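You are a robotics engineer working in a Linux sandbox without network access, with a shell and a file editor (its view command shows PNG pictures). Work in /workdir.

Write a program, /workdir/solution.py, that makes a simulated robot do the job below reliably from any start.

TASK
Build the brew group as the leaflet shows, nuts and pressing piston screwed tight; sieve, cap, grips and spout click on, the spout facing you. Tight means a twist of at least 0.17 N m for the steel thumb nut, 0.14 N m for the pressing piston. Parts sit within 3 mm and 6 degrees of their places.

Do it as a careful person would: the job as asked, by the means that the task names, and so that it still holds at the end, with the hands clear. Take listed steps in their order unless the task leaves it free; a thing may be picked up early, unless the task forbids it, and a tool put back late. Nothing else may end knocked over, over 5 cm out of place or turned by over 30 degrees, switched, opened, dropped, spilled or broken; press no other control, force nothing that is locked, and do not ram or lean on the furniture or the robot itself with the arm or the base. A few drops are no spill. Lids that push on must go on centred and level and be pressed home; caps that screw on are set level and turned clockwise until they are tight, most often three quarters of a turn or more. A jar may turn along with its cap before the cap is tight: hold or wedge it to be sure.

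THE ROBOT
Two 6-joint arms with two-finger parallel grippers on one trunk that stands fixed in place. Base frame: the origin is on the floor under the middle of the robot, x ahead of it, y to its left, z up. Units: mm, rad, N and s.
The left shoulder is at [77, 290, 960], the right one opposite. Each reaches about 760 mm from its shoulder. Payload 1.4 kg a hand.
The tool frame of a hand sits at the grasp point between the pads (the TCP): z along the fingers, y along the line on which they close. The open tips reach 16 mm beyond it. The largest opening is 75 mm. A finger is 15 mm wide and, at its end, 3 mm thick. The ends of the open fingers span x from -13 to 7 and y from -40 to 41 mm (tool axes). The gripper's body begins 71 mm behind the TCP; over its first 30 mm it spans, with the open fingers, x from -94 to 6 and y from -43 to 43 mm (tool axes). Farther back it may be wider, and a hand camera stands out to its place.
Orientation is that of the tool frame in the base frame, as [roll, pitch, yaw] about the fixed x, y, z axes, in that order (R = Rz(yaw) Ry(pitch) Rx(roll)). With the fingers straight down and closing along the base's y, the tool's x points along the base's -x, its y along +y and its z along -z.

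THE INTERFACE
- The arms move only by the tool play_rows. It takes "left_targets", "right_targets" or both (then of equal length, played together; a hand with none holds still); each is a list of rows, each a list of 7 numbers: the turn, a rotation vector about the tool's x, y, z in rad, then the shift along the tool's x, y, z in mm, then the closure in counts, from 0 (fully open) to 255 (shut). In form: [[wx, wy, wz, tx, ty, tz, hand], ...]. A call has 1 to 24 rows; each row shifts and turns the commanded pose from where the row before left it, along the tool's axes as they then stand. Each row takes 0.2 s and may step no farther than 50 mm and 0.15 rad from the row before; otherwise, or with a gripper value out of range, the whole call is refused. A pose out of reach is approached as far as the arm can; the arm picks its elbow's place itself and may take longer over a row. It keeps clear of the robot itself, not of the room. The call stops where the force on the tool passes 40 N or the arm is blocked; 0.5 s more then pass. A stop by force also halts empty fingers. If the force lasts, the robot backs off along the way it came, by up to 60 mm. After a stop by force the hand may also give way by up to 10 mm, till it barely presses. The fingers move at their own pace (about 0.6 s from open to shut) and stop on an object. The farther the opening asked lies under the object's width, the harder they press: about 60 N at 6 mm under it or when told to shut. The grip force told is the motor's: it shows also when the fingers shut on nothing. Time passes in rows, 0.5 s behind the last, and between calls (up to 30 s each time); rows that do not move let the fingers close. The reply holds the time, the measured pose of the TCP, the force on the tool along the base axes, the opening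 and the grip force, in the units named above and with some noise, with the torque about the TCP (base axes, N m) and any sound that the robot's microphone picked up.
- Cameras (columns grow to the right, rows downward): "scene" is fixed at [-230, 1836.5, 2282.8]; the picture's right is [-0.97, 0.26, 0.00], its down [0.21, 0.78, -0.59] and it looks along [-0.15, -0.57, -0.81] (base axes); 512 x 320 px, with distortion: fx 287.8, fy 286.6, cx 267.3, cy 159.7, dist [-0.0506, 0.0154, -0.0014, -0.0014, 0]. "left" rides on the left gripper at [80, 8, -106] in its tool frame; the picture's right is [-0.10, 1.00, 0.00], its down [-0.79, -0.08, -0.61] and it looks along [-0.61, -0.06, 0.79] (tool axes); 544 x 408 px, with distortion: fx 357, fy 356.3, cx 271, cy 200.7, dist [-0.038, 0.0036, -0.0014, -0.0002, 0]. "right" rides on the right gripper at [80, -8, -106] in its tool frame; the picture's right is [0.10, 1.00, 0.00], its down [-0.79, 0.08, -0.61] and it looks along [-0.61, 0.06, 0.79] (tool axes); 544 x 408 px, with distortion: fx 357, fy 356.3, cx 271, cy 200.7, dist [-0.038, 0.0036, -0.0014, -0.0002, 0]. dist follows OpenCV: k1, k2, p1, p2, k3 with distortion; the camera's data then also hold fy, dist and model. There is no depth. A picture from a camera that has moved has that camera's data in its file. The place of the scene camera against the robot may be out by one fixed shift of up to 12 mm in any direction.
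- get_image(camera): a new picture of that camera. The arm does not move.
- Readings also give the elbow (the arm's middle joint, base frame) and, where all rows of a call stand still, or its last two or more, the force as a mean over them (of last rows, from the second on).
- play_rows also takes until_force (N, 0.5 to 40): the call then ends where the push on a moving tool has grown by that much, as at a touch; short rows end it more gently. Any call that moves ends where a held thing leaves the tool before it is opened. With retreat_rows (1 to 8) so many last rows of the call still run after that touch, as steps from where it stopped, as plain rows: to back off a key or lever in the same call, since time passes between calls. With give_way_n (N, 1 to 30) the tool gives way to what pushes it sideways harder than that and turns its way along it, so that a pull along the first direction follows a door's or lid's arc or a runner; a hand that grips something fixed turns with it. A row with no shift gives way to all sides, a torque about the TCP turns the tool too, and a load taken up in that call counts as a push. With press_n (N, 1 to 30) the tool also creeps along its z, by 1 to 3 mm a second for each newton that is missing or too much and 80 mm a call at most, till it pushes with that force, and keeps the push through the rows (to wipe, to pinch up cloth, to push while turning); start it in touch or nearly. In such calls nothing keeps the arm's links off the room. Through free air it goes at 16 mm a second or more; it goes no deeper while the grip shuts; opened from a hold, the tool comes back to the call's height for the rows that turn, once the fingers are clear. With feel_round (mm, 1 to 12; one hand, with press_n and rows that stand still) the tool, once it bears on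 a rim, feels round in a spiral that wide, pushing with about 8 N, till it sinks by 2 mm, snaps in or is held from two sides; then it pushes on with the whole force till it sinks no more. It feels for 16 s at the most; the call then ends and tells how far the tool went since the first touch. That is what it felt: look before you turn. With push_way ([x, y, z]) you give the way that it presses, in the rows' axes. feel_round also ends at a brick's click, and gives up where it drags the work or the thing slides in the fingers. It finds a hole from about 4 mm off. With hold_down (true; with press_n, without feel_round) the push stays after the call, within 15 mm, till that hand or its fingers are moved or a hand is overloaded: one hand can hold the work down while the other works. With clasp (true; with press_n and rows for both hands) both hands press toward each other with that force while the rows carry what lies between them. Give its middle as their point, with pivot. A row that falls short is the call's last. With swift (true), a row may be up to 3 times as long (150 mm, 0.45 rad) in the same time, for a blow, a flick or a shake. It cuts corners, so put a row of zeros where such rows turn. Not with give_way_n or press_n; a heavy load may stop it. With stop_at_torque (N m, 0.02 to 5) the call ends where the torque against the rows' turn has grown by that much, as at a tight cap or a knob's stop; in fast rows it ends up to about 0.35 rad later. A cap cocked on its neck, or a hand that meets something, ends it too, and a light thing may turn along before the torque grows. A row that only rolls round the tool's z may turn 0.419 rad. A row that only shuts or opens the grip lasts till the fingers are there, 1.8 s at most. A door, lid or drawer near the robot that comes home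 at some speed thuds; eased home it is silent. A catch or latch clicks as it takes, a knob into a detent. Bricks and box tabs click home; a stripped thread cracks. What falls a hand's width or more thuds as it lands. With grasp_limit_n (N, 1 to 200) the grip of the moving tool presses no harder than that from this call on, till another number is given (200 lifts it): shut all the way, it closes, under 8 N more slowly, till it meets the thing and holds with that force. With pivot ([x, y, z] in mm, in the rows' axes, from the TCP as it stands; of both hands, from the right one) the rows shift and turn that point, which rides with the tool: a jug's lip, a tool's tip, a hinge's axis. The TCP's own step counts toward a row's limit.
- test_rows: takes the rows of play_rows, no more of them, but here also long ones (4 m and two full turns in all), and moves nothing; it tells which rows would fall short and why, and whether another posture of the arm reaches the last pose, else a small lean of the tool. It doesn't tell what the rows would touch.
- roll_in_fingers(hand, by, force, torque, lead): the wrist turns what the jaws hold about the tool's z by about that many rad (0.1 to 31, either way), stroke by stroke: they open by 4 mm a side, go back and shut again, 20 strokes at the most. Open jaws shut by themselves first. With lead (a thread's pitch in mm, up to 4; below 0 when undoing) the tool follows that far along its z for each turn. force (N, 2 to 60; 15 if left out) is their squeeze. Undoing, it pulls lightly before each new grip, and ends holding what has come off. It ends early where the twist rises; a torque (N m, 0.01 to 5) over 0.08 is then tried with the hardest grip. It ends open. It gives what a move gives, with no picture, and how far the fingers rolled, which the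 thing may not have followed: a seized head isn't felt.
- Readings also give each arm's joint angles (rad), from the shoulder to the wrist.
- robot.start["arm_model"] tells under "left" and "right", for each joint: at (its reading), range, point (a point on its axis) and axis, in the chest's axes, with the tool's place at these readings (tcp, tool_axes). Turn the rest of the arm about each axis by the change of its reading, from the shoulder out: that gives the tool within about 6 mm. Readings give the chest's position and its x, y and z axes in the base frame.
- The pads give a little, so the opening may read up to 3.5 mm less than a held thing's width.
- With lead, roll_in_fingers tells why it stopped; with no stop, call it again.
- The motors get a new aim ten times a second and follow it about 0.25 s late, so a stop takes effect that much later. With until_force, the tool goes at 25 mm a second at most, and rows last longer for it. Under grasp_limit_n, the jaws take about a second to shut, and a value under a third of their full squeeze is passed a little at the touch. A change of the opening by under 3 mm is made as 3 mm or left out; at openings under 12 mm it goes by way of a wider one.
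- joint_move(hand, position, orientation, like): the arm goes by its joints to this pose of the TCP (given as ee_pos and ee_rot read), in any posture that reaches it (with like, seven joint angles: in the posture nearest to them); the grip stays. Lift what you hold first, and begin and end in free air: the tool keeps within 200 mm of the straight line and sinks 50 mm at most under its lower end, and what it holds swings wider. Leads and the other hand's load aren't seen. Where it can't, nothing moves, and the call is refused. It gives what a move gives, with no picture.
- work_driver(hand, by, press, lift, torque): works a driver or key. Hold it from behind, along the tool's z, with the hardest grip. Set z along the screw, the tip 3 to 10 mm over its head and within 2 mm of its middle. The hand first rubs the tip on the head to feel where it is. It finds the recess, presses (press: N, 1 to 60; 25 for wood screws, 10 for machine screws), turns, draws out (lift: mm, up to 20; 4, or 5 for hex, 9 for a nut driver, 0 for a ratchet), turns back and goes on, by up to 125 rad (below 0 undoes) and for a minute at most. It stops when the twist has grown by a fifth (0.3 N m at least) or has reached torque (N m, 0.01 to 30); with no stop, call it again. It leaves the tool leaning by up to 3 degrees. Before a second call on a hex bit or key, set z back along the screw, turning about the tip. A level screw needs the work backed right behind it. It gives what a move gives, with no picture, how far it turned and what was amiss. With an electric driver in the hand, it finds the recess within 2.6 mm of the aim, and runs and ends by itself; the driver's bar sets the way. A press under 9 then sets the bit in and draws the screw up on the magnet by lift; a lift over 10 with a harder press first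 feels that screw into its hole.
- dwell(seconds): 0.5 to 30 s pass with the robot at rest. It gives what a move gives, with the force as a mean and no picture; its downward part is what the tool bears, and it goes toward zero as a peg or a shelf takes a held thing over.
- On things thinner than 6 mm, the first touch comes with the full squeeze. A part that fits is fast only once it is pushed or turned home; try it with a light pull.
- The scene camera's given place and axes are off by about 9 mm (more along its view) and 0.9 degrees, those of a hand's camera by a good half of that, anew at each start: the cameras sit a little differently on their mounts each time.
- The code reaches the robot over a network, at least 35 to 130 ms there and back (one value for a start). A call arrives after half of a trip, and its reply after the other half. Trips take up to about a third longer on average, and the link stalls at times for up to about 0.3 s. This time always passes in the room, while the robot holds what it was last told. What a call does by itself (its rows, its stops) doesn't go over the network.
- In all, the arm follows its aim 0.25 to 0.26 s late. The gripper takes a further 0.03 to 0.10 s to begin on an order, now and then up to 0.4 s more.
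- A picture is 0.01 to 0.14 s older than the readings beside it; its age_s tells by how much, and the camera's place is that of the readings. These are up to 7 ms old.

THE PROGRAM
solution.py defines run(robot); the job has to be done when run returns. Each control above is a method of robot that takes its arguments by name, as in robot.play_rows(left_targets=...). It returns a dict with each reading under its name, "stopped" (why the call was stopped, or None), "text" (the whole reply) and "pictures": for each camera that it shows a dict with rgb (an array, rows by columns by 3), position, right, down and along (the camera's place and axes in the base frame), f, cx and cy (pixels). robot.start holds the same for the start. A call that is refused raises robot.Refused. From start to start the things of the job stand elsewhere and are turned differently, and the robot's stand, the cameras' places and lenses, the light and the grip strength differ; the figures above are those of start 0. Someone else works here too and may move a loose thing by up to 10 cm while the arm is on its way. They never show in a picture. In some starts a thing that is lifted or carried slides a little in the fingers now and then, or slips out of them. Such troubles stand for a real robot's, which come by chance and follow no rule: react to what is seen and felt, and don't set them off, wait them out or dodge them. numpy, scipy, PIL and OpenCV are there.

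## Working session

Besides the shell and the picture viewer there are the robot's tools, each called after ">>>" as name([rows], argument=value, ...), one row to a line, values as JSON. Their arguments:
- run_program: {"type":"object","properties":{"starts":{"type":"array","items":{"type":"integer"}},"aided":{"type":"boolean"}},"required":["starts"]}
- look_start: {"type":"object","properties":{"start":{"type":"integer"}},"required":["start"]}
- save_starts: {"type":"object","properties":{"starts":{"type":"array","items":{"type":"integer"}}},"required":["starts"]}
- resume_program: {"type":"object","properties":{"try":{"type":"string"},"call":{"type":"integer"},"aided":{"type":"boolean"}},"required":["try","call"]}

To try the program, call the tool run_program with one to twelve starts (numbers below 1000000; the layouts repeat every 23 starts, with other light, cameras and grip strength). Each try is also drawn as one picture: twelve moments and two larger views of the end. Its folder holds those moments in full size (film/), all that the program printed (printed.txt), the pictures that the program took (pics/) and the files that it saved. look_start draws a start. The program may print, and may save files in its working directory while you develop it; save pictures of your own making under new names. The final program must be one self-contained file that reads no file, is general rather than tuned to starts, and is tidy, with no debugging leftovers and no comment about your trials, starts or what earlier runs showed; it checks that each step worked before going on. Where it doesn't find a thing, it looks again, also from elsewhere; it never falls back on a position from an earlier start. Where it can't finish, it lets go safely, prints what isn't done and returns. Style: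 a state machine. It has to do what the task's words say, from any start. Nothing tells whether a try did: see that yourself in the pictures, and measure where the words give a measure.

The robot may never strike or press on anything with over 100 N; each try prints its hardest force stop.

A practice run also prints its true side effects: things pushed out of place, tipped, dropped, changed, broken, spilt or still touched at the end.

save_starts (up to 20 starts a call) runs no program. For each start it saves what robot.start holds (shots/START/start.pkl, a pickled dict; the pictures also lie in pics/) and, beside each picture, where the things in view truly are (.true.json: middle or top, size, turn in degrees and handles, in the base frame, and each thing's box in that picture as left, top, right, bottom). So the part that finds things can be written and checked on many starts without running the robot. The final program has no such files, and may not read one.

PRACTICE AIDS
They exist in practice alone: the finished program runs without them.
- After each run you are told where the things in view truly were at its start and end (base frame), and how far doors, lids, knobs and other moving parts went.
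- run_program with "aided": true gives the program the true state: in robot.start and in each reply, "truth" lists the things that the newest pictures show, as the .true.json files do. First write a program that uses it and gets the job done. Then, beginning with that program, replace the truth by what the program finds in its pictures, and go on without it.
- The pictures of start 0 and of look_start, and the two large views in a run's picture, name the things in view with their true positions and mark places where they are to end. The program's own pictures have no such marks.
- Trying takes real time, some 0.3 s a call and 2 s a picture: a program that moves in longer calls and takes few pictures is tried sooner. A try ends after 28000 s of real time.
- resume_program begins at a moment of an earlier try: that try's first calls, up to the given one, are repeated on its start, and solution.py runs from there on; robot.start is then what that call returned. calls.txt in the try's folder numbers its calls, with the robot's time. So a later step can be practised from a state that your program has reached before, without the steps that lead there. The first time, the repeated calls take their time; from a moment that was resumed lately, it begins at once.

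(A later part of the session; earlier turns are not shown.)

```bash
cd /workdir && for d in runs/015_*; do echo $d; cut -c1-200 $d/out.txt; done
```

```text
runs/015_start1
   0 == survey ejector piston cpu 1 wall 0 pics 0 t 0
  42   found head plate 0.44 [629.0, -247.0, 752.0] yaw 78 lean 5 off [3.2, 3.6, -6.7] true yaw -103.0 tilt 16
  42   found cylinder 0.65 [488.0, 246.0, 770.0] yaw 91 lean 0 off [0.3, 0.1, 0.0] true yaw 91.0 tilt 0
  42   found side frame 0.88 [565.0, 356.0, 801.0] yaw 90 lean 0 off [0.8, -0.3, -0.1] true yaw -91.0 tilt 0
  42   found side frame 0.82 [564.0, 265.0, 801.0] yaw 89 lean 0 off [1.0, -0.9, -0.1] true yaw -91.0 tilt 0
  42   found pressing piston 0.59 [511.0, -306.0, 778.0] yaw -3 lean 0 off [2.2, 3.0, -0.2] true yaw -23.0 tilt 0
  42   found ejector piston 0.53 [414.0, 240.0, 771.0] yaw 0 lean 0 off [-0.1, -0.2, 0.6] true yaw 176.0 tilt 0
  42   found sieve 0.8 [369.0, 437.0, 759.0] yaw 0 lean 0 off [-0.8, -1.1, 0.6] true yaw -91.0 tilt 0
  42   found spring 0.8 [458.0, 362.0, 777.0] yaw 0 lean 1 off [-1.1, 0.1, 0.0] true yaw -91.0 tilt 0
  42   found spring 0.77 [459.0, 422.0, 777.0] yaw 0 lean 0 off [-0.9, -0.0, 0.0] true yaw -91.0 tilt 0
  42   found locking pin 0.6 [346.0, 316.0, 755.0] yaw 130 lean 90 off [-0.3, -1.3, -0.0] true yaw 102.0 tilt 90
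  42   found piston ring 0.55 [369.0, 370.0, 758.0] yaw 0 lean 1 off [-0.1, 1.6, -0.0] true yaw -91.0 tilt 0
  42   found thumb nut 0.53 [537.0, -169.0, 755.0] yaw -6 lean 0 off [2.4, 2.8, 0.4] true yaw -14.0 tilt 0
  42   found thumb nut 0.49 [559.0, -110.0, 755.0] yaw 1 lean 0 off [2.1, 2.4, 0.1] true yaw -163.0 tilt 0
  42   found cap 0.74 [402.0, -49.0, 752.0] yaw -7 lean 0 off [0.6, 1.6, -0.1] true yaw 144.0 tilt 0
  42   found grip 0.61 [358.0, -325.0, 755.0] yaw 150 lean 0 no truth
  42   found grip 0.62 [437.0, -103.0, 753.0] yaw 34 lean 19 no truth
  42   found spout 0.6 [444.0, -360.0, 758.0] yaw -59 lean 0 no truth
  42   found plunger 0.72 [518.0, -362.0, 763.0] yaw 8 lean 0 off [2.1, 2.2, -0.0] true yaw 3.0 tilt 0
  42 == clear_way ejector piston cpu 35 wall 137 pics 18 t 64
  47   found cap 0.76 [403.0, -49.0, 752.0] yaw -11 lean 0 off [1.8, 2.1, -0.1] true yaw 144.0 tilt 0
  50   take cap right 0.74 [-2.11, -0.18, -0.0]
  55   shut 22.4 23.9 0.45 [-0.38, 0.09, -1.51, 0.0, -0.1, 0.01]
  64 == clear_way ejector piston cpu 36 wall 208 pics 21 t 126
  69   found grip 0.75 [438.0, -102.0, 753.0] yaw 37 lean 19 no truth
  73   take grip left 0.75 [-0.5, -2.2, -0.02]
  78   shut 29.5 30 1.01 [0.82, -0.99, -0.89, -0.1, -0.07, 0.3]
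  87 == clear_way ejector piston cpu 39 wall 280 pics 24 t 168
  87 == place_base ejector piston cpu 39 wall 280 pics 24 t 168
  90   found base 0.51 [571.0, 61.0, 810.0] yaw -83 lean 0 off [1.1, 0.7, -0.2] true yaw -83.0 tilt 0
  95   drag left [-40.57, -10.87, 0.0] [-39.42, -14.86, 1.22] [544.69, 45.46] -101.56
  96   drag left [-36.37, -21.0, 0.0] [-32.71, -23.13, 0.09] [519.6, 23.44] -114.81
  99 == place_base ejector piston cpu 40 wall 318 pics 25 t 192
 102   found base 0.59 [516.0, 24.0, 810.0] yaw -106 lean 0 off [0.3, -0.1, -0.2] true yaw -106.0 tilt 0
 107   drag left [-42.0, 0.0, 0.0] [-36.14, 6.6, 1.2] [493.46, 29.15] -86.73
 108   drag left [-40.57, 10.87, 0.0] [-39.74, 14.4, -0.3] [459.76, 39.49] -69.23
 111 == place_base ejector piston cpu 42 wall 361 pics 26 t 215
 114   found base 0.58 [460.0, 48.0, 810.0] yaw -78 lean 0 off [0.1, 0.6, -0.1] true yaw -78.0 tilt 0
 119   drag left [-40.57, -10.87, 0.0] [-39.95, -15.95, 1.07] [433.39, 32.37] -97.23
 120   drag left [-19.8, -19.8, 0.0] [-25.08, -23.52, -0.31] [412.75, 12.96] -104.62
 123 == place_base ejector piston cpu 43 wall 397 pics 27 t 238
 126   found base 0.66 [410.0, 8.0, 810.0] yaw -99 lean 0 off [-0.1, 0.1, -0.1] true yaw -99.0 tilt 0
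 131   drag left [-36.37, 21.0, 0.0] [-31.14, 21.14, 0.36] [390.71, 29.31] -82.17
 134 == place_base ejector piston cpu 45 wall 423 pics 28 t 257
 137   found base 0.64 [385.0, 29.0, 810.0] yaw -91 lean 0 off [0.3, 0.0, -0.1] true yaw -91.0 tilt 0
 142   drag left [-8.69, 2.33, 0.0] [-8.23, 1.4, -0.21] [379.85, 30.82] -86.62
 145 == place_base ejector piston cpu 46 wall 446 pics 29 t 277
 148   found base 0.65 [380.0, 31.0, 810.0] yaw -88 lean 0 off [0.4, -0.5, -0.1] true yaw -88.0 tilt 0
 148 == choose ejector piston cpu 46 wall 451 pics 30 t 280
 148 == fetch ejector piston cpu 46 wall 451 pics 30 t 280
 152   found ejector piston 0.48 [415.0, 240.0, 771.0] yaw 7 lean 0 off [1.1, -0.2, 0.6] true yaw 176.0 tilt 0
 152   plan seat 0.9 left pick20 put20 w30+20 [380.  32. 753.]
 155   take ejector piston left 0.46 [0.65, -0.46, 0.03]
 161   shut 36.3 29.5 0.94 [-0.27, -0.3, -0.01, -0.24, -0.21, 0.24]
 164 == fetch ejector piston cpu 49 wall 482 pics 33 t 304
 169   found ejector piston 0.48 [416.0, 239.0, 771.0] yaw 8 lean 0 off [0.6, -0.0, 0.5] true yaw 176.0 tilt 0
 169   plan seat 0.9 left pick20 put20 w30+20 [380.  32. 753.]
 172   take ejector piston left 0.44 [1.16, -0.55, 0.03]
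 177   shut 36.3 29.5 0.69 [-0.51, -0.41, -0.35, 0.0, -0.02, -0.11]
 180 == fetch ejector piston cpu 52 wall 515 pics 36 t 328
 185   found ejector piston 0.47 [415.0, 239.0, 771.0] yaw -5 lean 0 off [0.5, 0.5, 0.6] true yaw 176.0 tilt 0
 185   plan seat 0.9 left pick20 put20 w30+20 [380.  32. 753.]
 188   take ejector piston left 0.43 [1.52, -0.26, 0.02]
 193   shut 36.3 29.5 0.98 [0.66, -0.7, -0.54, -0.03, 0.07, -0.1]
 196 == fetch ejector piston cpu 55 wall 545 pics 39 t 352
 201   found ejector piston 0.45 [416.0, 240.0, 771.0] yaw 1 lean 0 off [0.7, -0.0, 0.5] true yaw 176.0 tilt 0
 201   plan seat 0.9 left pick20 put20 w30+20 [380.  32. 753.]
 204   take ejector piston left 0.44 [1.02, -0.53, 0.02]
 210   shut 36.1 29.5 0.65 [-0.06, 0.7, -0.21, 0.02, 0.14, -0.14]
 213 == fetch ejector piston cpu 57 wall 579 pics 42 t 377
 218   found ejector piston 0.46 [415.0, 239.0, 771.0] yaw 13 lean 0 off [0.4, 0.3, 0.6] true yaw 176.0 tilt 0
 218   plan seat 0.9 left pick20 put20 w30+20 [380.  32. 753.]
 221   take ejector piston left 0.45 [1.27, -0.65, 0.03]
 227   shut 36.3 29.5 1.4 [-0.1, -1.23, -0.13, -0.58, 0.1, 0.39]
 230 == fetch ejector piston cpu 60 wall 615 pics 45 t 402
 235   found ejector piston 0.45 [416.0, 239.0, 771.0] yaw 14 lean 0 off [0.5, -0.2, 0.5] true yaw 176.0 tilt 0
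 235   plan seat 0.9 left pick20 put20 w30+20 [380.  32. 753.]
 238   take ejector piston left 0.46 [1.23, -0.45, 0.03]
 243   shut 36.1 29.5 0.32 [0.04, -0.27, -0.84, 0.0, -0.03, -0.11]
 246 == fetch ejector piston cpu 63 wall 651 pics 48 t 426
 251   found ejector piston 0.48 [415.0, 240.0, 771.0] yaw 15 lean 0 off [0.3, 0.6, 0.5] true yaw 176.0 tilt 0
 251   plan seat 0.9 left pick20 put20 w30+20 [380.  32. 753.]
 254   take ejector piston left 0.48 [1.29, -0.73, 0.03]
 259   shut 36.1 29.5 1.1 [-0.96, -1.15, -0.8, -0.02, -0.24, 0.05]
 262 == fetch ejector piston cpu 66 wall 684 pics 51 t 450
 267   found ejector piston 0.47 [418.0, 241.0, 771.0] yaw 6 lean 0 off [0.8, -0.2, 0.6] true yaw -177.0 tilt 0
 267   plan seat 0.9 left pick20 put20 w30+20 [380.  32. 753.]
 270   take ejector piston left 0.44 [0.94, -0.92, 0.03]
 276   shut 36.1 29.5 0.76 [0.12, -0.69, -0.1, -0.44, -0.05, 0.29]
 279 == fetch ejector piston cpu 69 wall 719 pics 54 t 476
 284   found ejector piston 0.48 [420.0, 240.0, 771.0] yaw 11 lean 0 off [1.0, 0.6, 0.5] true yaw 176.0 tilt 0
 284   plan seat 0.9 left pick20 put20 w30+20 [380.  32. 753.]
 287   take ejector piston left 0.47 [0.76, -1.3, 0.03]
 292   shut 36.1 29.5 0.91 [-1.57, -0.22, -1.29, -0.05, -0.2, 0.16]
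 295 == fetch ejector piston cpu 72 wall 754 pics 57 t 500
 300   found ejector piston 0.48 [421.0, 238.0, 771.0] yaw 11 lean 0 off [0.5, 0.4, 0.5] true yaw -177.0 tilt 0
 300   plan seat 0.9 left pick20 put20 w30+20 [380.  32. 753.]
 303   take ejector piston left 0.47 [1.14, -0.72, 0.03]
 307   shut 35.9 29.5 1.14 [1.1, -1.15, 0.52, 0.08, 0.08, -0.11]
 310 == fetch ejector piston cpu 74 wall 787 pics 60 t 523
 315   found ejector piston 0.5 [423.0, 240.0, 771.0] yaw 8 lean 0 off [1.0, -0.1, 0.5] true yaw -173.0 tilt 0
 315   plan seat 0.9 left pick20 put20 w30+20 [380.  32. 753.]
 318   take ejector piston left 0.47 [0.68, -0.85, 0.03]
 323   shut 35.9 29.5 1.3 [0.49, -1.09, -0.12, 0.03, 0.0, 0.03]
 326 == fetch ejector piston cpu 77 wall 823 pics 63 t 547
 331   found ejector piston 0.5 [424.0, 241.0, 771.0] yaw 6 lean 0 off [0.1, 0.1, 0.6] true yaw 177.0 tilt 0
 331   plan seat 0.9 left pick20 put20 w30+20 [380.  32. 753.]
 334   take ejector piston left 0.49 [1.3, -0.9, 0.03]
 340   shut 36.1 29.5 1.06 [-0.64, -1.84, 0.03, 0.29, -0.12, 0.01]
 343 == fetch ejector piston cpu 80 wall 860 pics 66 t 573
 348   found ejector piston 0.49 [425.0, 243.0, 771.0] yaw 2 lean 0 off [1.3, -0.2, 0.5] true yaw 179.0 tilt 0
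 348   plan seat 0.9 left pick20 put20 w30+20 [380.  32. 753.]
 351   take ejector piston left 0.5 [0.77, -0.82, 0.03]
 355   shut 35.9 29.5 0.8 [1.11, -0.51, -0.11, 0.05, -0.0, 0.15]
 358 == fetch ejector piston cpu 83 wall 893 pics 69 t 595
 363   found ejector piston 0.49 [427.0, 242.0, 771.0] yaw 12 lean 0 off [1.1, 0.4, 0.6] true yaw -175.0 tilt 0
 363   plan seat 0.9 left pick20 put20 w30+20 [380.  32. 753.]
 366   take ejector piston left 0.52 [0.88, -1.01, 0.03]
 370   shut 36.1 29.5 0.66 [0.11, -0.58, 0.04, -0.06, -0.13, 0.08]
 373 == fetch ejector piston cpu 86 wall 930 pics 72 t 618
 378   found ejector piston 0.47 [428.0, 243.0, 771.0] yaw 10 lean 0 off [1.2, 0.0, 0.5] true yaw -179.0 tilt 0
 378   plan seat 0.9 left pick20 put20 w30+20 [380.  32. 753.]
 381   take ejector piston left 0.52 [0.53, -0.9, 0.03]
 385   shut 36.1 29.5 1.05 [0.43, -0.98, -0.4, 0.05, 0.09, -0.02]
 388 == fetch ejector piston cpu 89 wall 967 pics 75 t 641
 393   found ejector piston 0.5 [429.0, 242.0, 771.0] yaw 4 lean 0 off [1.3, -0.6, 0.5] true yaw -176.0 tilt 0
 393   plan seat 0.9 left pick20 put20 w30+20 [380.  32. 753.]
 396   take ejector piston left 0.48 [0.98, 0.09, 0.03]
 400   shut 36.3 29.5 0.69 [0.49, -0.68, -0.21, 0.04, -0.0, 0.13]
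 403 == fetch ejector piston cpu 92 wall 1008 pics 78 t 666
 408   found ejector piston 0.47 [429.0, 244.0, 771.0] yaw 14 lean 0 off [0.4, -0.5, 0.5] true yaw -176.0 tilt 0
 408   plan seat 0.9 left pick20 put20 w30+20 [380.  32. 753.]
 411   take ejector piston left 0.49 [1.07, 0.05, 0.03]
 415   shut 36.1 29.5 0.54 [0.95, -0.7, 0.09, 0.01, 0.24, 0.08]
 418 == fetch ejector piston cpu 95 wall 1045 pics 81 t 690
 423   found ejector piston 0.49 [430.0, 244.0, 771.0] yaw -5 lean 0 off [0.6, -1.0, 0.5] true yaw -176.0 tilt 0
 423   plan seat 0.9 left pick20 put20 w30+20 [380.  32. 753.]
 426   take ejector piston left 0.53 [1.3, 0.11, 0.03]
 430   shut 36.1 29.5 0.59 [-0.39, -0.3, -0.6, -0.23, -0.0, 0.01]
 433 == fetch ejector piston cpu 99 wall 1081 pics 84 t 714
 438   found ejector piston 0.46 [430.0, 244.0, 771.0] yaw -9 lean 0 off [0.6, -0.8, 0.5] true yaw -176.0 tilt 0
 438   plan seat 0.9 left pick20 put20 w30+20 [380.  32. 753.]
 441   take ejector piston left 0.5 [1.17, -0.23, 0.03]
 445   shut 36.1 29.5 0.46 [0.09, -0.35, -0.52, -0.14, 0.04, -0.08]
 448 == fetch ejector piston cpu 102 wall 1115 pics 87 t 737
 453   found ejector piston 0.5 [429.0, 244.0, 771.0] yaw 8 lean 0 off [0.4, -0.3, 0.5] true yaw -176.0 tilt 0
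 453   plan seat 0.9 left pick20 put20 w30+20 [380.  32. 753.]
 456   take ejector piston left 0.51 [1.5, -0.12, 0.03]
 464   shut 36.3 29.5 2.88 [1.45, -0.97, -1.77, 0.08, 0.38, -0.01]
 467 == fetch ejector piston cpu 105 wall 1149 pics 90 t 764
 472   found ejector piston 0.46 [430.0, 243.0, 771.0] yaw 7 lean 0 off [0.6, -0.3, 0.5] true yaw -176.0 tilt 0
 472   plan seat 0.9 left pick20 put20 w30+20 [380.  32. 753.]
 475   take ejector piston left 0.5 [1.04, 0.05, 0.03]
 479   shut 36.1 29.5 0.66 [0.05, -0.66, -1.04, -0.0, 0.14, 0.15]
 482 == fetch ejector piston cpu 109 wall 1186 pics 93 t 789
 487   found ejector piston 0.49 [431.0, 243.0, 771.0] yaw -8 lean 0 off [0.7, -1.1, 0.6] true yaw -174.0 tilt 0
 487   plan seat 0.9 left pick20 put20 w30+20 [380.  32. 753.]
 490   take ejector piston left 0.5 [1.15, 0.1, 0.03]
 498   shut 36.3 29.5 1.99 [1.77, -0.13, -0.72, -0.77, 0.52, 0.0]
 501 == fetch ejector piston cpu 112 wall 1226 pics 96 t 818
 506   found ejector piston 0.48 [431.0, 243.0, 771.0] yaw 1 lean 0 off [0.7, 0.5, 0.5] true yaw -174.0 tilt 0
 506   plan seat 0.9 left pick20 put20 w30+20 [380.  32. 753.]
 509   take ejector piston left 0.51 [0.41, -0.69, 0.03]
 513   shut 36.3 29.5 0.02 [-0.53, -0.06, -0.76, -0.1, 0.07, 0.03]
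 516 == fetch ejector piston cpu 115 wall 1257 pics 99 t 841
 521   found ejector piston 0.49 [430.0, 243.0, 771.0] yaw 1 lean 0 off [1.2, -0.2, 0.5] true yaw -174.0 tilt 0
 521   plan seat 0.9 left pick20 put20 w30+20 [380.  32. 753.]
 524   take ejector piston left 0.5 [1.13, -0.62, 0.03]
 532   shut 36.1 29.5 0.37 [-0.42, -0.03, 0.64, 0.07, -0.17, 0.02]
 535 == fetch ejector piston cpu 118 wall 1295 pics 102 t 867
 540   found ejector piston 0.49 [431.0, 242.0, 771.0] yaw 7 lean 0 off [0.7, -0.0, 0.6] true yaw -174.0 tilt 0
 540   plan seat 0.9 left pick20 put20 w30+20 [380.  32. 753.]
 543   take ejector piston left 0.51 [0.78, -0.65, 0.03]
 549   shut 36.3 29.5 1.17 [0.2, 0.08, -1.22, -0.05, 0.09, 0.02]
 552 == fetch ejector piston cpu 121 wall 1327 pics 105 t 891
 557   found ejector piston 0.45 [431.0, 242.0, 771.0] yaw 2 lean 0 off [0.5, -0.1, 0.6] true yaw -174.0 tilt 0
 557   plan seat 0.9 left pick20 put20 w30+20 [380.  32. 753.]
 560   take ejector piston left 0.51 [0.91, -0.68, 0.03]
 567   shut 36.1 29.5 1.27 [0.08, 0.66, -1.2, 0.01, 0.04, -0.02]
 570 == fetch ejector piston cpu 124 wall 1361 pics 108 t 917
 575   found ejector piston 0.45 [431.0, 242.0, 771.0] yaw 10 lean 0 off [0.6, 0.0, 0.5] true yaw -174.0 tilt 0
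 575   plan seat 0.9 left pick20 put20 w30+20 [380.  32. 753.]
 578   take ejector piston left 0.49 [0.78, -0.78, 0.02]
 584   shut 36.3 29.5 0.77 [-0.3, -0.31, -1.22, -0.0, -0.01, -0.09]
 587 == fetch ejector piston cpu 127 wall 1398 pics 111 t 942
 592   found ejector piston 0.49 [430.0, 242.0, 771.0] yaw -2 lean 0 off [0.5, -0.1, 0.6] true yaw -174.0 tilt 0
 592   plan seat 0.9 left pick20 put20 w30+20 [380.  32. 753.]
 595   take ejector piston left 0.51 [0.7, -1.05, 0.03]
 601   shut 36.1 29.5 1.38 [0.53, 0.02, -1.04, -0.44, -0.0, -0.01]
 604 == fetch ejector piston cpu 130 wall 1436 pics 114 t 968
 609   found ejector piston 0.46 [430.0, 240.0, 771.0] yaw -2 lean 0 off [1.1, 0.3, 0.6] true yaw -174.0 tilt 0
 609   plan seat 0.9 left pick20 put20 w30+20 [380.  32. 753.]
 612   take ejector piston left 0.52 [0.91, -0.95, 0.03]
 619   shut 36.1 29.5 0.41 [-0.02, -0.36, -0.39, 0.1, -0.09, 0.05]
 622 == fetch ejector piston cpu 133 wall 1474 pics 117 t 993
 627   found ejector piston 0.48 [431.0, 241.0, 771.0] yaw 0 lean 0 off [0.6, 0.9, 0.5] true yaw -174.0 tilt 0
 627   plan seat 0.9 left pick20 put20 w30+20 [380.  32. 753.]
 630   take ejector piston left 0.49 [0.96, -1.23, 0.03]
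 637   shut 36.3 29.5 1.43 [-0.03, -0.88, -0.77, 0.25, -0.11, -0.08]
 640 == fetch ejector piston cpu 137 wall 1512 pics 120 t 1019
 645   found ejector piston 0.43 [431.0, 242.0, 771.0] yaw 3 lean 0 off [1.7, 0.6, 0.5] true yaw -174.0 tilt 0
 645   plan seat 0.9 left pick20 put20 w30+20 [380.  32. 753.]
 648   take ejector piston left 0.5 [0.55, -0.68, 0.03]
 655   shut 36.1 29.5 1.18 [1.44, -0.3, 0.19, 0.13, 0.26, -0.1]
 658 == fetch ejector piston cpu 139 wall 1550 pics 123 t 1044
 663   found ejector piston 0.47 [430.0, 242.0, 771.0] yaw 1 lean 0 off [1.3, 0.9, 0.5] true yaw 175.0 tilt 0
 663   plan seat 0.9 left pick20 put20 w30+20 [380.  32. 753.]
 666   take ejector piston left 0.52 [0.61, -1.22, 0.03]
 674   shut 36.1 29.5 1.81 [-3.93, -0.46, -0.22, 0.04, -0.87, 0.08]
 677 == fetch ejector piston cpu 142 wall 1589 pics 126 t 1070
 682   found ejector piston 0.5 [432.0, 241.0, 771.0] yaw 1 lean 0 off [0.8, -0.1, 0.6] true yaw -178.0 tilt 0
 682   plan seat 0.9 left pick20 put20 w30+20 [380.  32. 753.]
 685   take ejector piston left 0.51 [0.98, -0.75, 0.03]
 693   shut 36.1 29.5 0.67 [-0.73, -0.54, -1.4, 0.13, -0.17, 0.01]
 696 == fetch ejector piston cpu 145 wall 1629 pics 129 t 1097
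 701   found ejector piston 0.48 [432.0, 241.0, 771.0] yaw 1 lean 0 off [1.0, 0.5, 0.6] true yaw -178.0 tilt 0
 701   plan seat 0.9 left pick20 put20 w30+20 [380.  32. 753.]
 704   take ejector piston left 0.5 [0.93, -0.95, 0.03]
 711   shut 36.1 29.5 1.11 [1.56, 0.64, 0.45, 0.02, 0.34, -0.21]
 714 == fetch ejector piston cpu 148 wall 1668 pics 132 t 1122
 719   found ejector piston 0.49 [432.0, 240.0, 771.0] yaw -6 lean 0 off [1.3, 0.4, 0.6] true yaw 174.0 tilt 0
 719   plan seat 0.9 left pick20 put20 w30+20 [380.  32. 753.]
 722   take ejector piston left 0.52 [0.91, -0.49, 0.03]
 729   shut 35.9 29.5 0.85 [0.82, 0.01, 0.45, 0.17, 0.18, -0.1]
 732 == fetch ejector piston cpu 151 wall 1708 pics 135 t 1147
 737   found ejector piston 0.48 [434.0, 240.0, 771.0] yaw -5 lean 0 off [0.8, -0.3, 0.6] true yaw -177.0 tilt 0
 737   plan seat 0.9 left pick20 put20 w30+20 [380.  32. 753.]
 740   take ejector piston left 0.52 [0.82, -0.66, 0.03]
 748   shut 28.4 29.5 1.33 [5.63, -1.29, 1.88, 0.18, 1.13, 0.15]
 749 == fit ejector piston cpu 154 wall 1748 pics 138 t 1172
 754   scores [0.68, 0.56] [5.14, -0.1, -0.78, -0.47, 1.48, 0.13]
 760   enter 0.43 [-0.07, -0.35, 1.0, 0.0, 0.03, -0.06] [-0.07, 0.45, -5.34, 0.38, 0.32, 0.0]
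 762   seen [-0.47, 1.2, -5.44, 0.01, 0.01, 0.0]
runs/015_start4
   0 == survey ejector piston cpu 1 wall 0 pics 0 t 0
  42   found head plate 0.62 [585.0, -80.0, 760.0] yaw -2 lean 11 off [2.0, 1.3, -1.1] true yaw 178.0 tilt 11
  42   found cylinder 0.57 [484.0, 309.0, 770.0] yaw 103 lean 0 off [-0.0, -1.4, -0.0] true yaw -78.0 tilt 0
  42   found side frame 0.82 [568.0, 393.0, 801.0] yaw 88 lean 0 off [0.9, -1.4, -0.1] true yaw -92.0 tilt 0
  42   found side frame 0.55 [558.0, 306.0, 801.0] yaw 87 lean 1 off [-6.8, 2.1, -0.2] true yaw -92.0 tilt 0
  42   found pressing piston 0.5 [574.0, -267.0, 778.0] yaw -1 lean 0 off [2.7, 3.0, -0.2] true yaw -109.0 tilt 0
  42   found ejector piston 0.44 [336.0, 255.0, 770.0] yaw -6 lean 0 off [-0.1, -3.3, 0.2] true yaw 15.0 tilt 0
  42   found sieve 0.78 [374.0, 477.0, 758.0] yaw -1 lean 1 off [-1.2, -2.7, 0.5] true yaw -92.0 tilt 0
  42   found spring 0.79 [461.0, 400.0, 777.0] yaw -1 lean 1 off [-1.6, -1.7, -0.0] true yaw -92.0 tilt 0
  42   found spring 0.76 [463.0, 461.0, 777.0] yaw -1 lean 0 off [-0.6, -1.3, -0.0] true yaw -92.0 tilt 0
  42   found locking pin 0.64 [379.0, 343.0, 758.0] yaw -92 lean 91 off [-1.9, -2.2, 2.5] true yaw -92.0 tilt 0
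  42   found piston ring 0.61 [370.0, 409.0, 758.0] yaw -1 lean 0 off [-3.3, -1.3, -0.1] true yaw -92.0 tilt 0
  42   found thumb nut 0.46 [482.0, -107.0, 756.0] yaw -4 lean 0 off [0.6, 1.5, 0.6] true yaw -90.0 tilt 0
  42   found thumb nut 0.45 [496.0, -167.0, 756.0] yaw 4 lean 0 off [1.7, 2.5, 0.5] true yaw 0.0 tilt 0
  42   found cap 0.6 [433.0, -181.0, 760.0] yaw -7 lean 0 off [0.9, 3.1, 0.0] true yaw 27.0 tilt 0
  42   found grip 0.62 [364.0, -195.0, 755.0] yaw 10 lean 0 off [1.0, 3.8, 0.3] true yaw 11.0 tilt 0
  42   found grip 0.59 [341.0, -72.0, 758.0] yaw 37 lean 1 off [0.9, 1.0, 2.7] true yaw -143.0 tilt 0
  42   found spout 0.58 [502.0, -293.0, 757.0] yaw -86 lean 0 off [2.0, 2.9, 0.5] true yaw -87.0 tilt 0
  42   found plunger 0.74 [408.0, -236.0, 763.0] yaw 5 lean 0 off [1.9, 2.9, 0.0] true yaw 42.0 tilt 0
  42 == clear_way ejector piston cpu 34 wall 135 pics 18 t 66
  47   found grip 0.61 [339.0, -70.0, 755.0] yaw 37 lean 0 off [-0.8, 3.4, 0.0] true yaw -143.0 tilt 0
  50   take grip right 0.73 [-0.3, -0.58, -0.0]
  55   shut 29.4 30 0.12 [-0.49, 0.29, -0.84, -0.05, -0.23, 0.24]
  62 == clear_way ejector piston cpu 36 wall 210 pics 21 t 130
  62 == place_base ejector piston cpu 36 wall 210 pics 21 t 130
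  65   found base 0.49 [498.0, 128.0, 810.0] yaw 166 lean 0 off [-2.5, 2.0, -0.3] true yaw 166.0 tilt 0
  71   drag left [-21.0, -36.37, 0.0] [-21.44, -43.93, 0.57] [477.17, 96.4] -176.24
  72   drag left [-10.87, -40.57, 0.0] [-19.77, -51.2, 0.15] [455.23, 64.6] -158.8
  75 == place_base ejector piston cpu 37 wall 253 pics 22 t 160
  78   found base 0.23 [457.0, 61.0, 810.0] yaw -166 lean 0 off [-2.1, 11.9, -0.3] true yaw -166.0 tilt 0
  80   found base 0.53 [460.0, 47.0, 810.0] yaw 14 lean 0 off [1.5, -1.8, -0.2] true yaw -166.0 tilt 0
  86   drag right [-21.0, 36.37, 0.0] [-40.08, 52.78, 0.92] [421.66, 87.81] -3.66
  87   drag right [-10.87, 40.57, 0.0] [-26.8, 54.33, 0.34] [411.33, 113.88] -21.11
  90 == place_base ejector piston cpu 43 wall 320 pics 24 t 202
  93   found base 0.08 [407.0, 115.0, 810.0] yaw -18 lean 0 off [17.5, -20.0, -0.3] true yaw 162.0 tilt 0
  94    ! left 209.6 None ['left hand out of reach, approached as far as the arm can: row 15 (row 15: the arm would meet the other arm; short by 15.0 mm and 0.07 rad)']
Traceback (most recent call last):
  File "/workdir/src/z_dev.py", line 58, in dev_run
    try: (hook or Job.run)(job)
         ~~~~~~~~~~~~~~~~~^^^^^
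  File "/workdir/src/n_job.py", line 16, in run
    self.state = getattr(self, self.state)()
                 ~~~~~~~~~~~~~~~~~~~~~~~~~^^
  File "/workdir/src/n_job.py", line 51, in place_base
    worker.look_at_base()
    ~~~~~~~~~~~~~~~~~~~^^
  File "/workdir/src/m_worker.py", line 191, in look_at_base
    shots.append(self.view_of(self.base, 270, self.arms, shots))
                 ~~~~~~~~~~~~^^^^^^^^^^^^^^^^^^^^^^^^^^^^^^^^^^
  File "/workdir/src/m_worker.py", line 135, in view_of
    self.travel(arm, goal, WIDEST)
    ~~~~~~~~~~~^^^^^^^^^^^^^^^^^^^
  File "/workdir/src/m_worker.py", line 42, in travel
    if not self.body.follow(arm, way, 25 if len(way) > 1 else 35) or abs(arm.q - goal).max() > 0.06:
           ~~~~~~~~~~~~~~~~^^^^^^^^^^^^^^^^^^^^^^^^^^^^^^^^^^^^^^
  File "/workdir/src/f_arm.py", line 172, in follow
    return self.play(arm, arm.lead(path[:-1] + [0.2 * before + 0.8 * path[-1], path[-1], path[-1]]), closure)
           ~~~~~~~~~^^^^^^^^^^^^^^^^^^^^^^^^^^^^^^^^^^^^^^^^^^^^^^^^^^^^^^^^^^^^^^^^^^^^^^^^^^^^^^^^^^^^^^^^^
  File "/workdir/src/f_arm.py", line 164, in play
    self.rest(arm)
    ~~~~~~~~~^^^^^
  File "/workdir/src/f_arm.py", line 147, in rest
    self.reading = self.robot.joint_move(hand=arm.hand, position=T[:3, 3].tolist(),
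                   ~~~~~~~~~~~~~~~~~~~~~^^^^^^^^^^^^^^^^^^^^^^^^^^^^^^^^^^^^^^^^^^^
  File "/workdir/src/z_dev.py", line 37, in call
    r = f(**kw); DEV.calls += 1; DEV.time = r.get('time', DEV.time)
Refused: it found no way there; nothing moved
```

```bash
cd /workdir && wc -l src/*.py tools/*.py
```

```text
    97 src/a_base.py
   220 src/b_solid.py
    49 src/c1_gripper.py
   151 src/c2_parts.py
    34 src/c3_steps.py
   210 src/d_vision.py
    77 src/e_kinematics.py
   217 src/f_arm.py
    51 src/g_bench.py
   208 src/h_eyes.py
   176 src/i_find.py
   116 src/j_space.py
   191 src/k_grasp.py
    52 src/l_drag.py
   311 src/m_worker.py
    92 src/n_job.py
    60 src/z_dev.py
   108 tools/dev.py
     4 tools/devrun.py
    11 tools/grid.py
    13 tools/mlog.py
    13 tools/mont.py
    12 tools/tab.py
  2473 total
```

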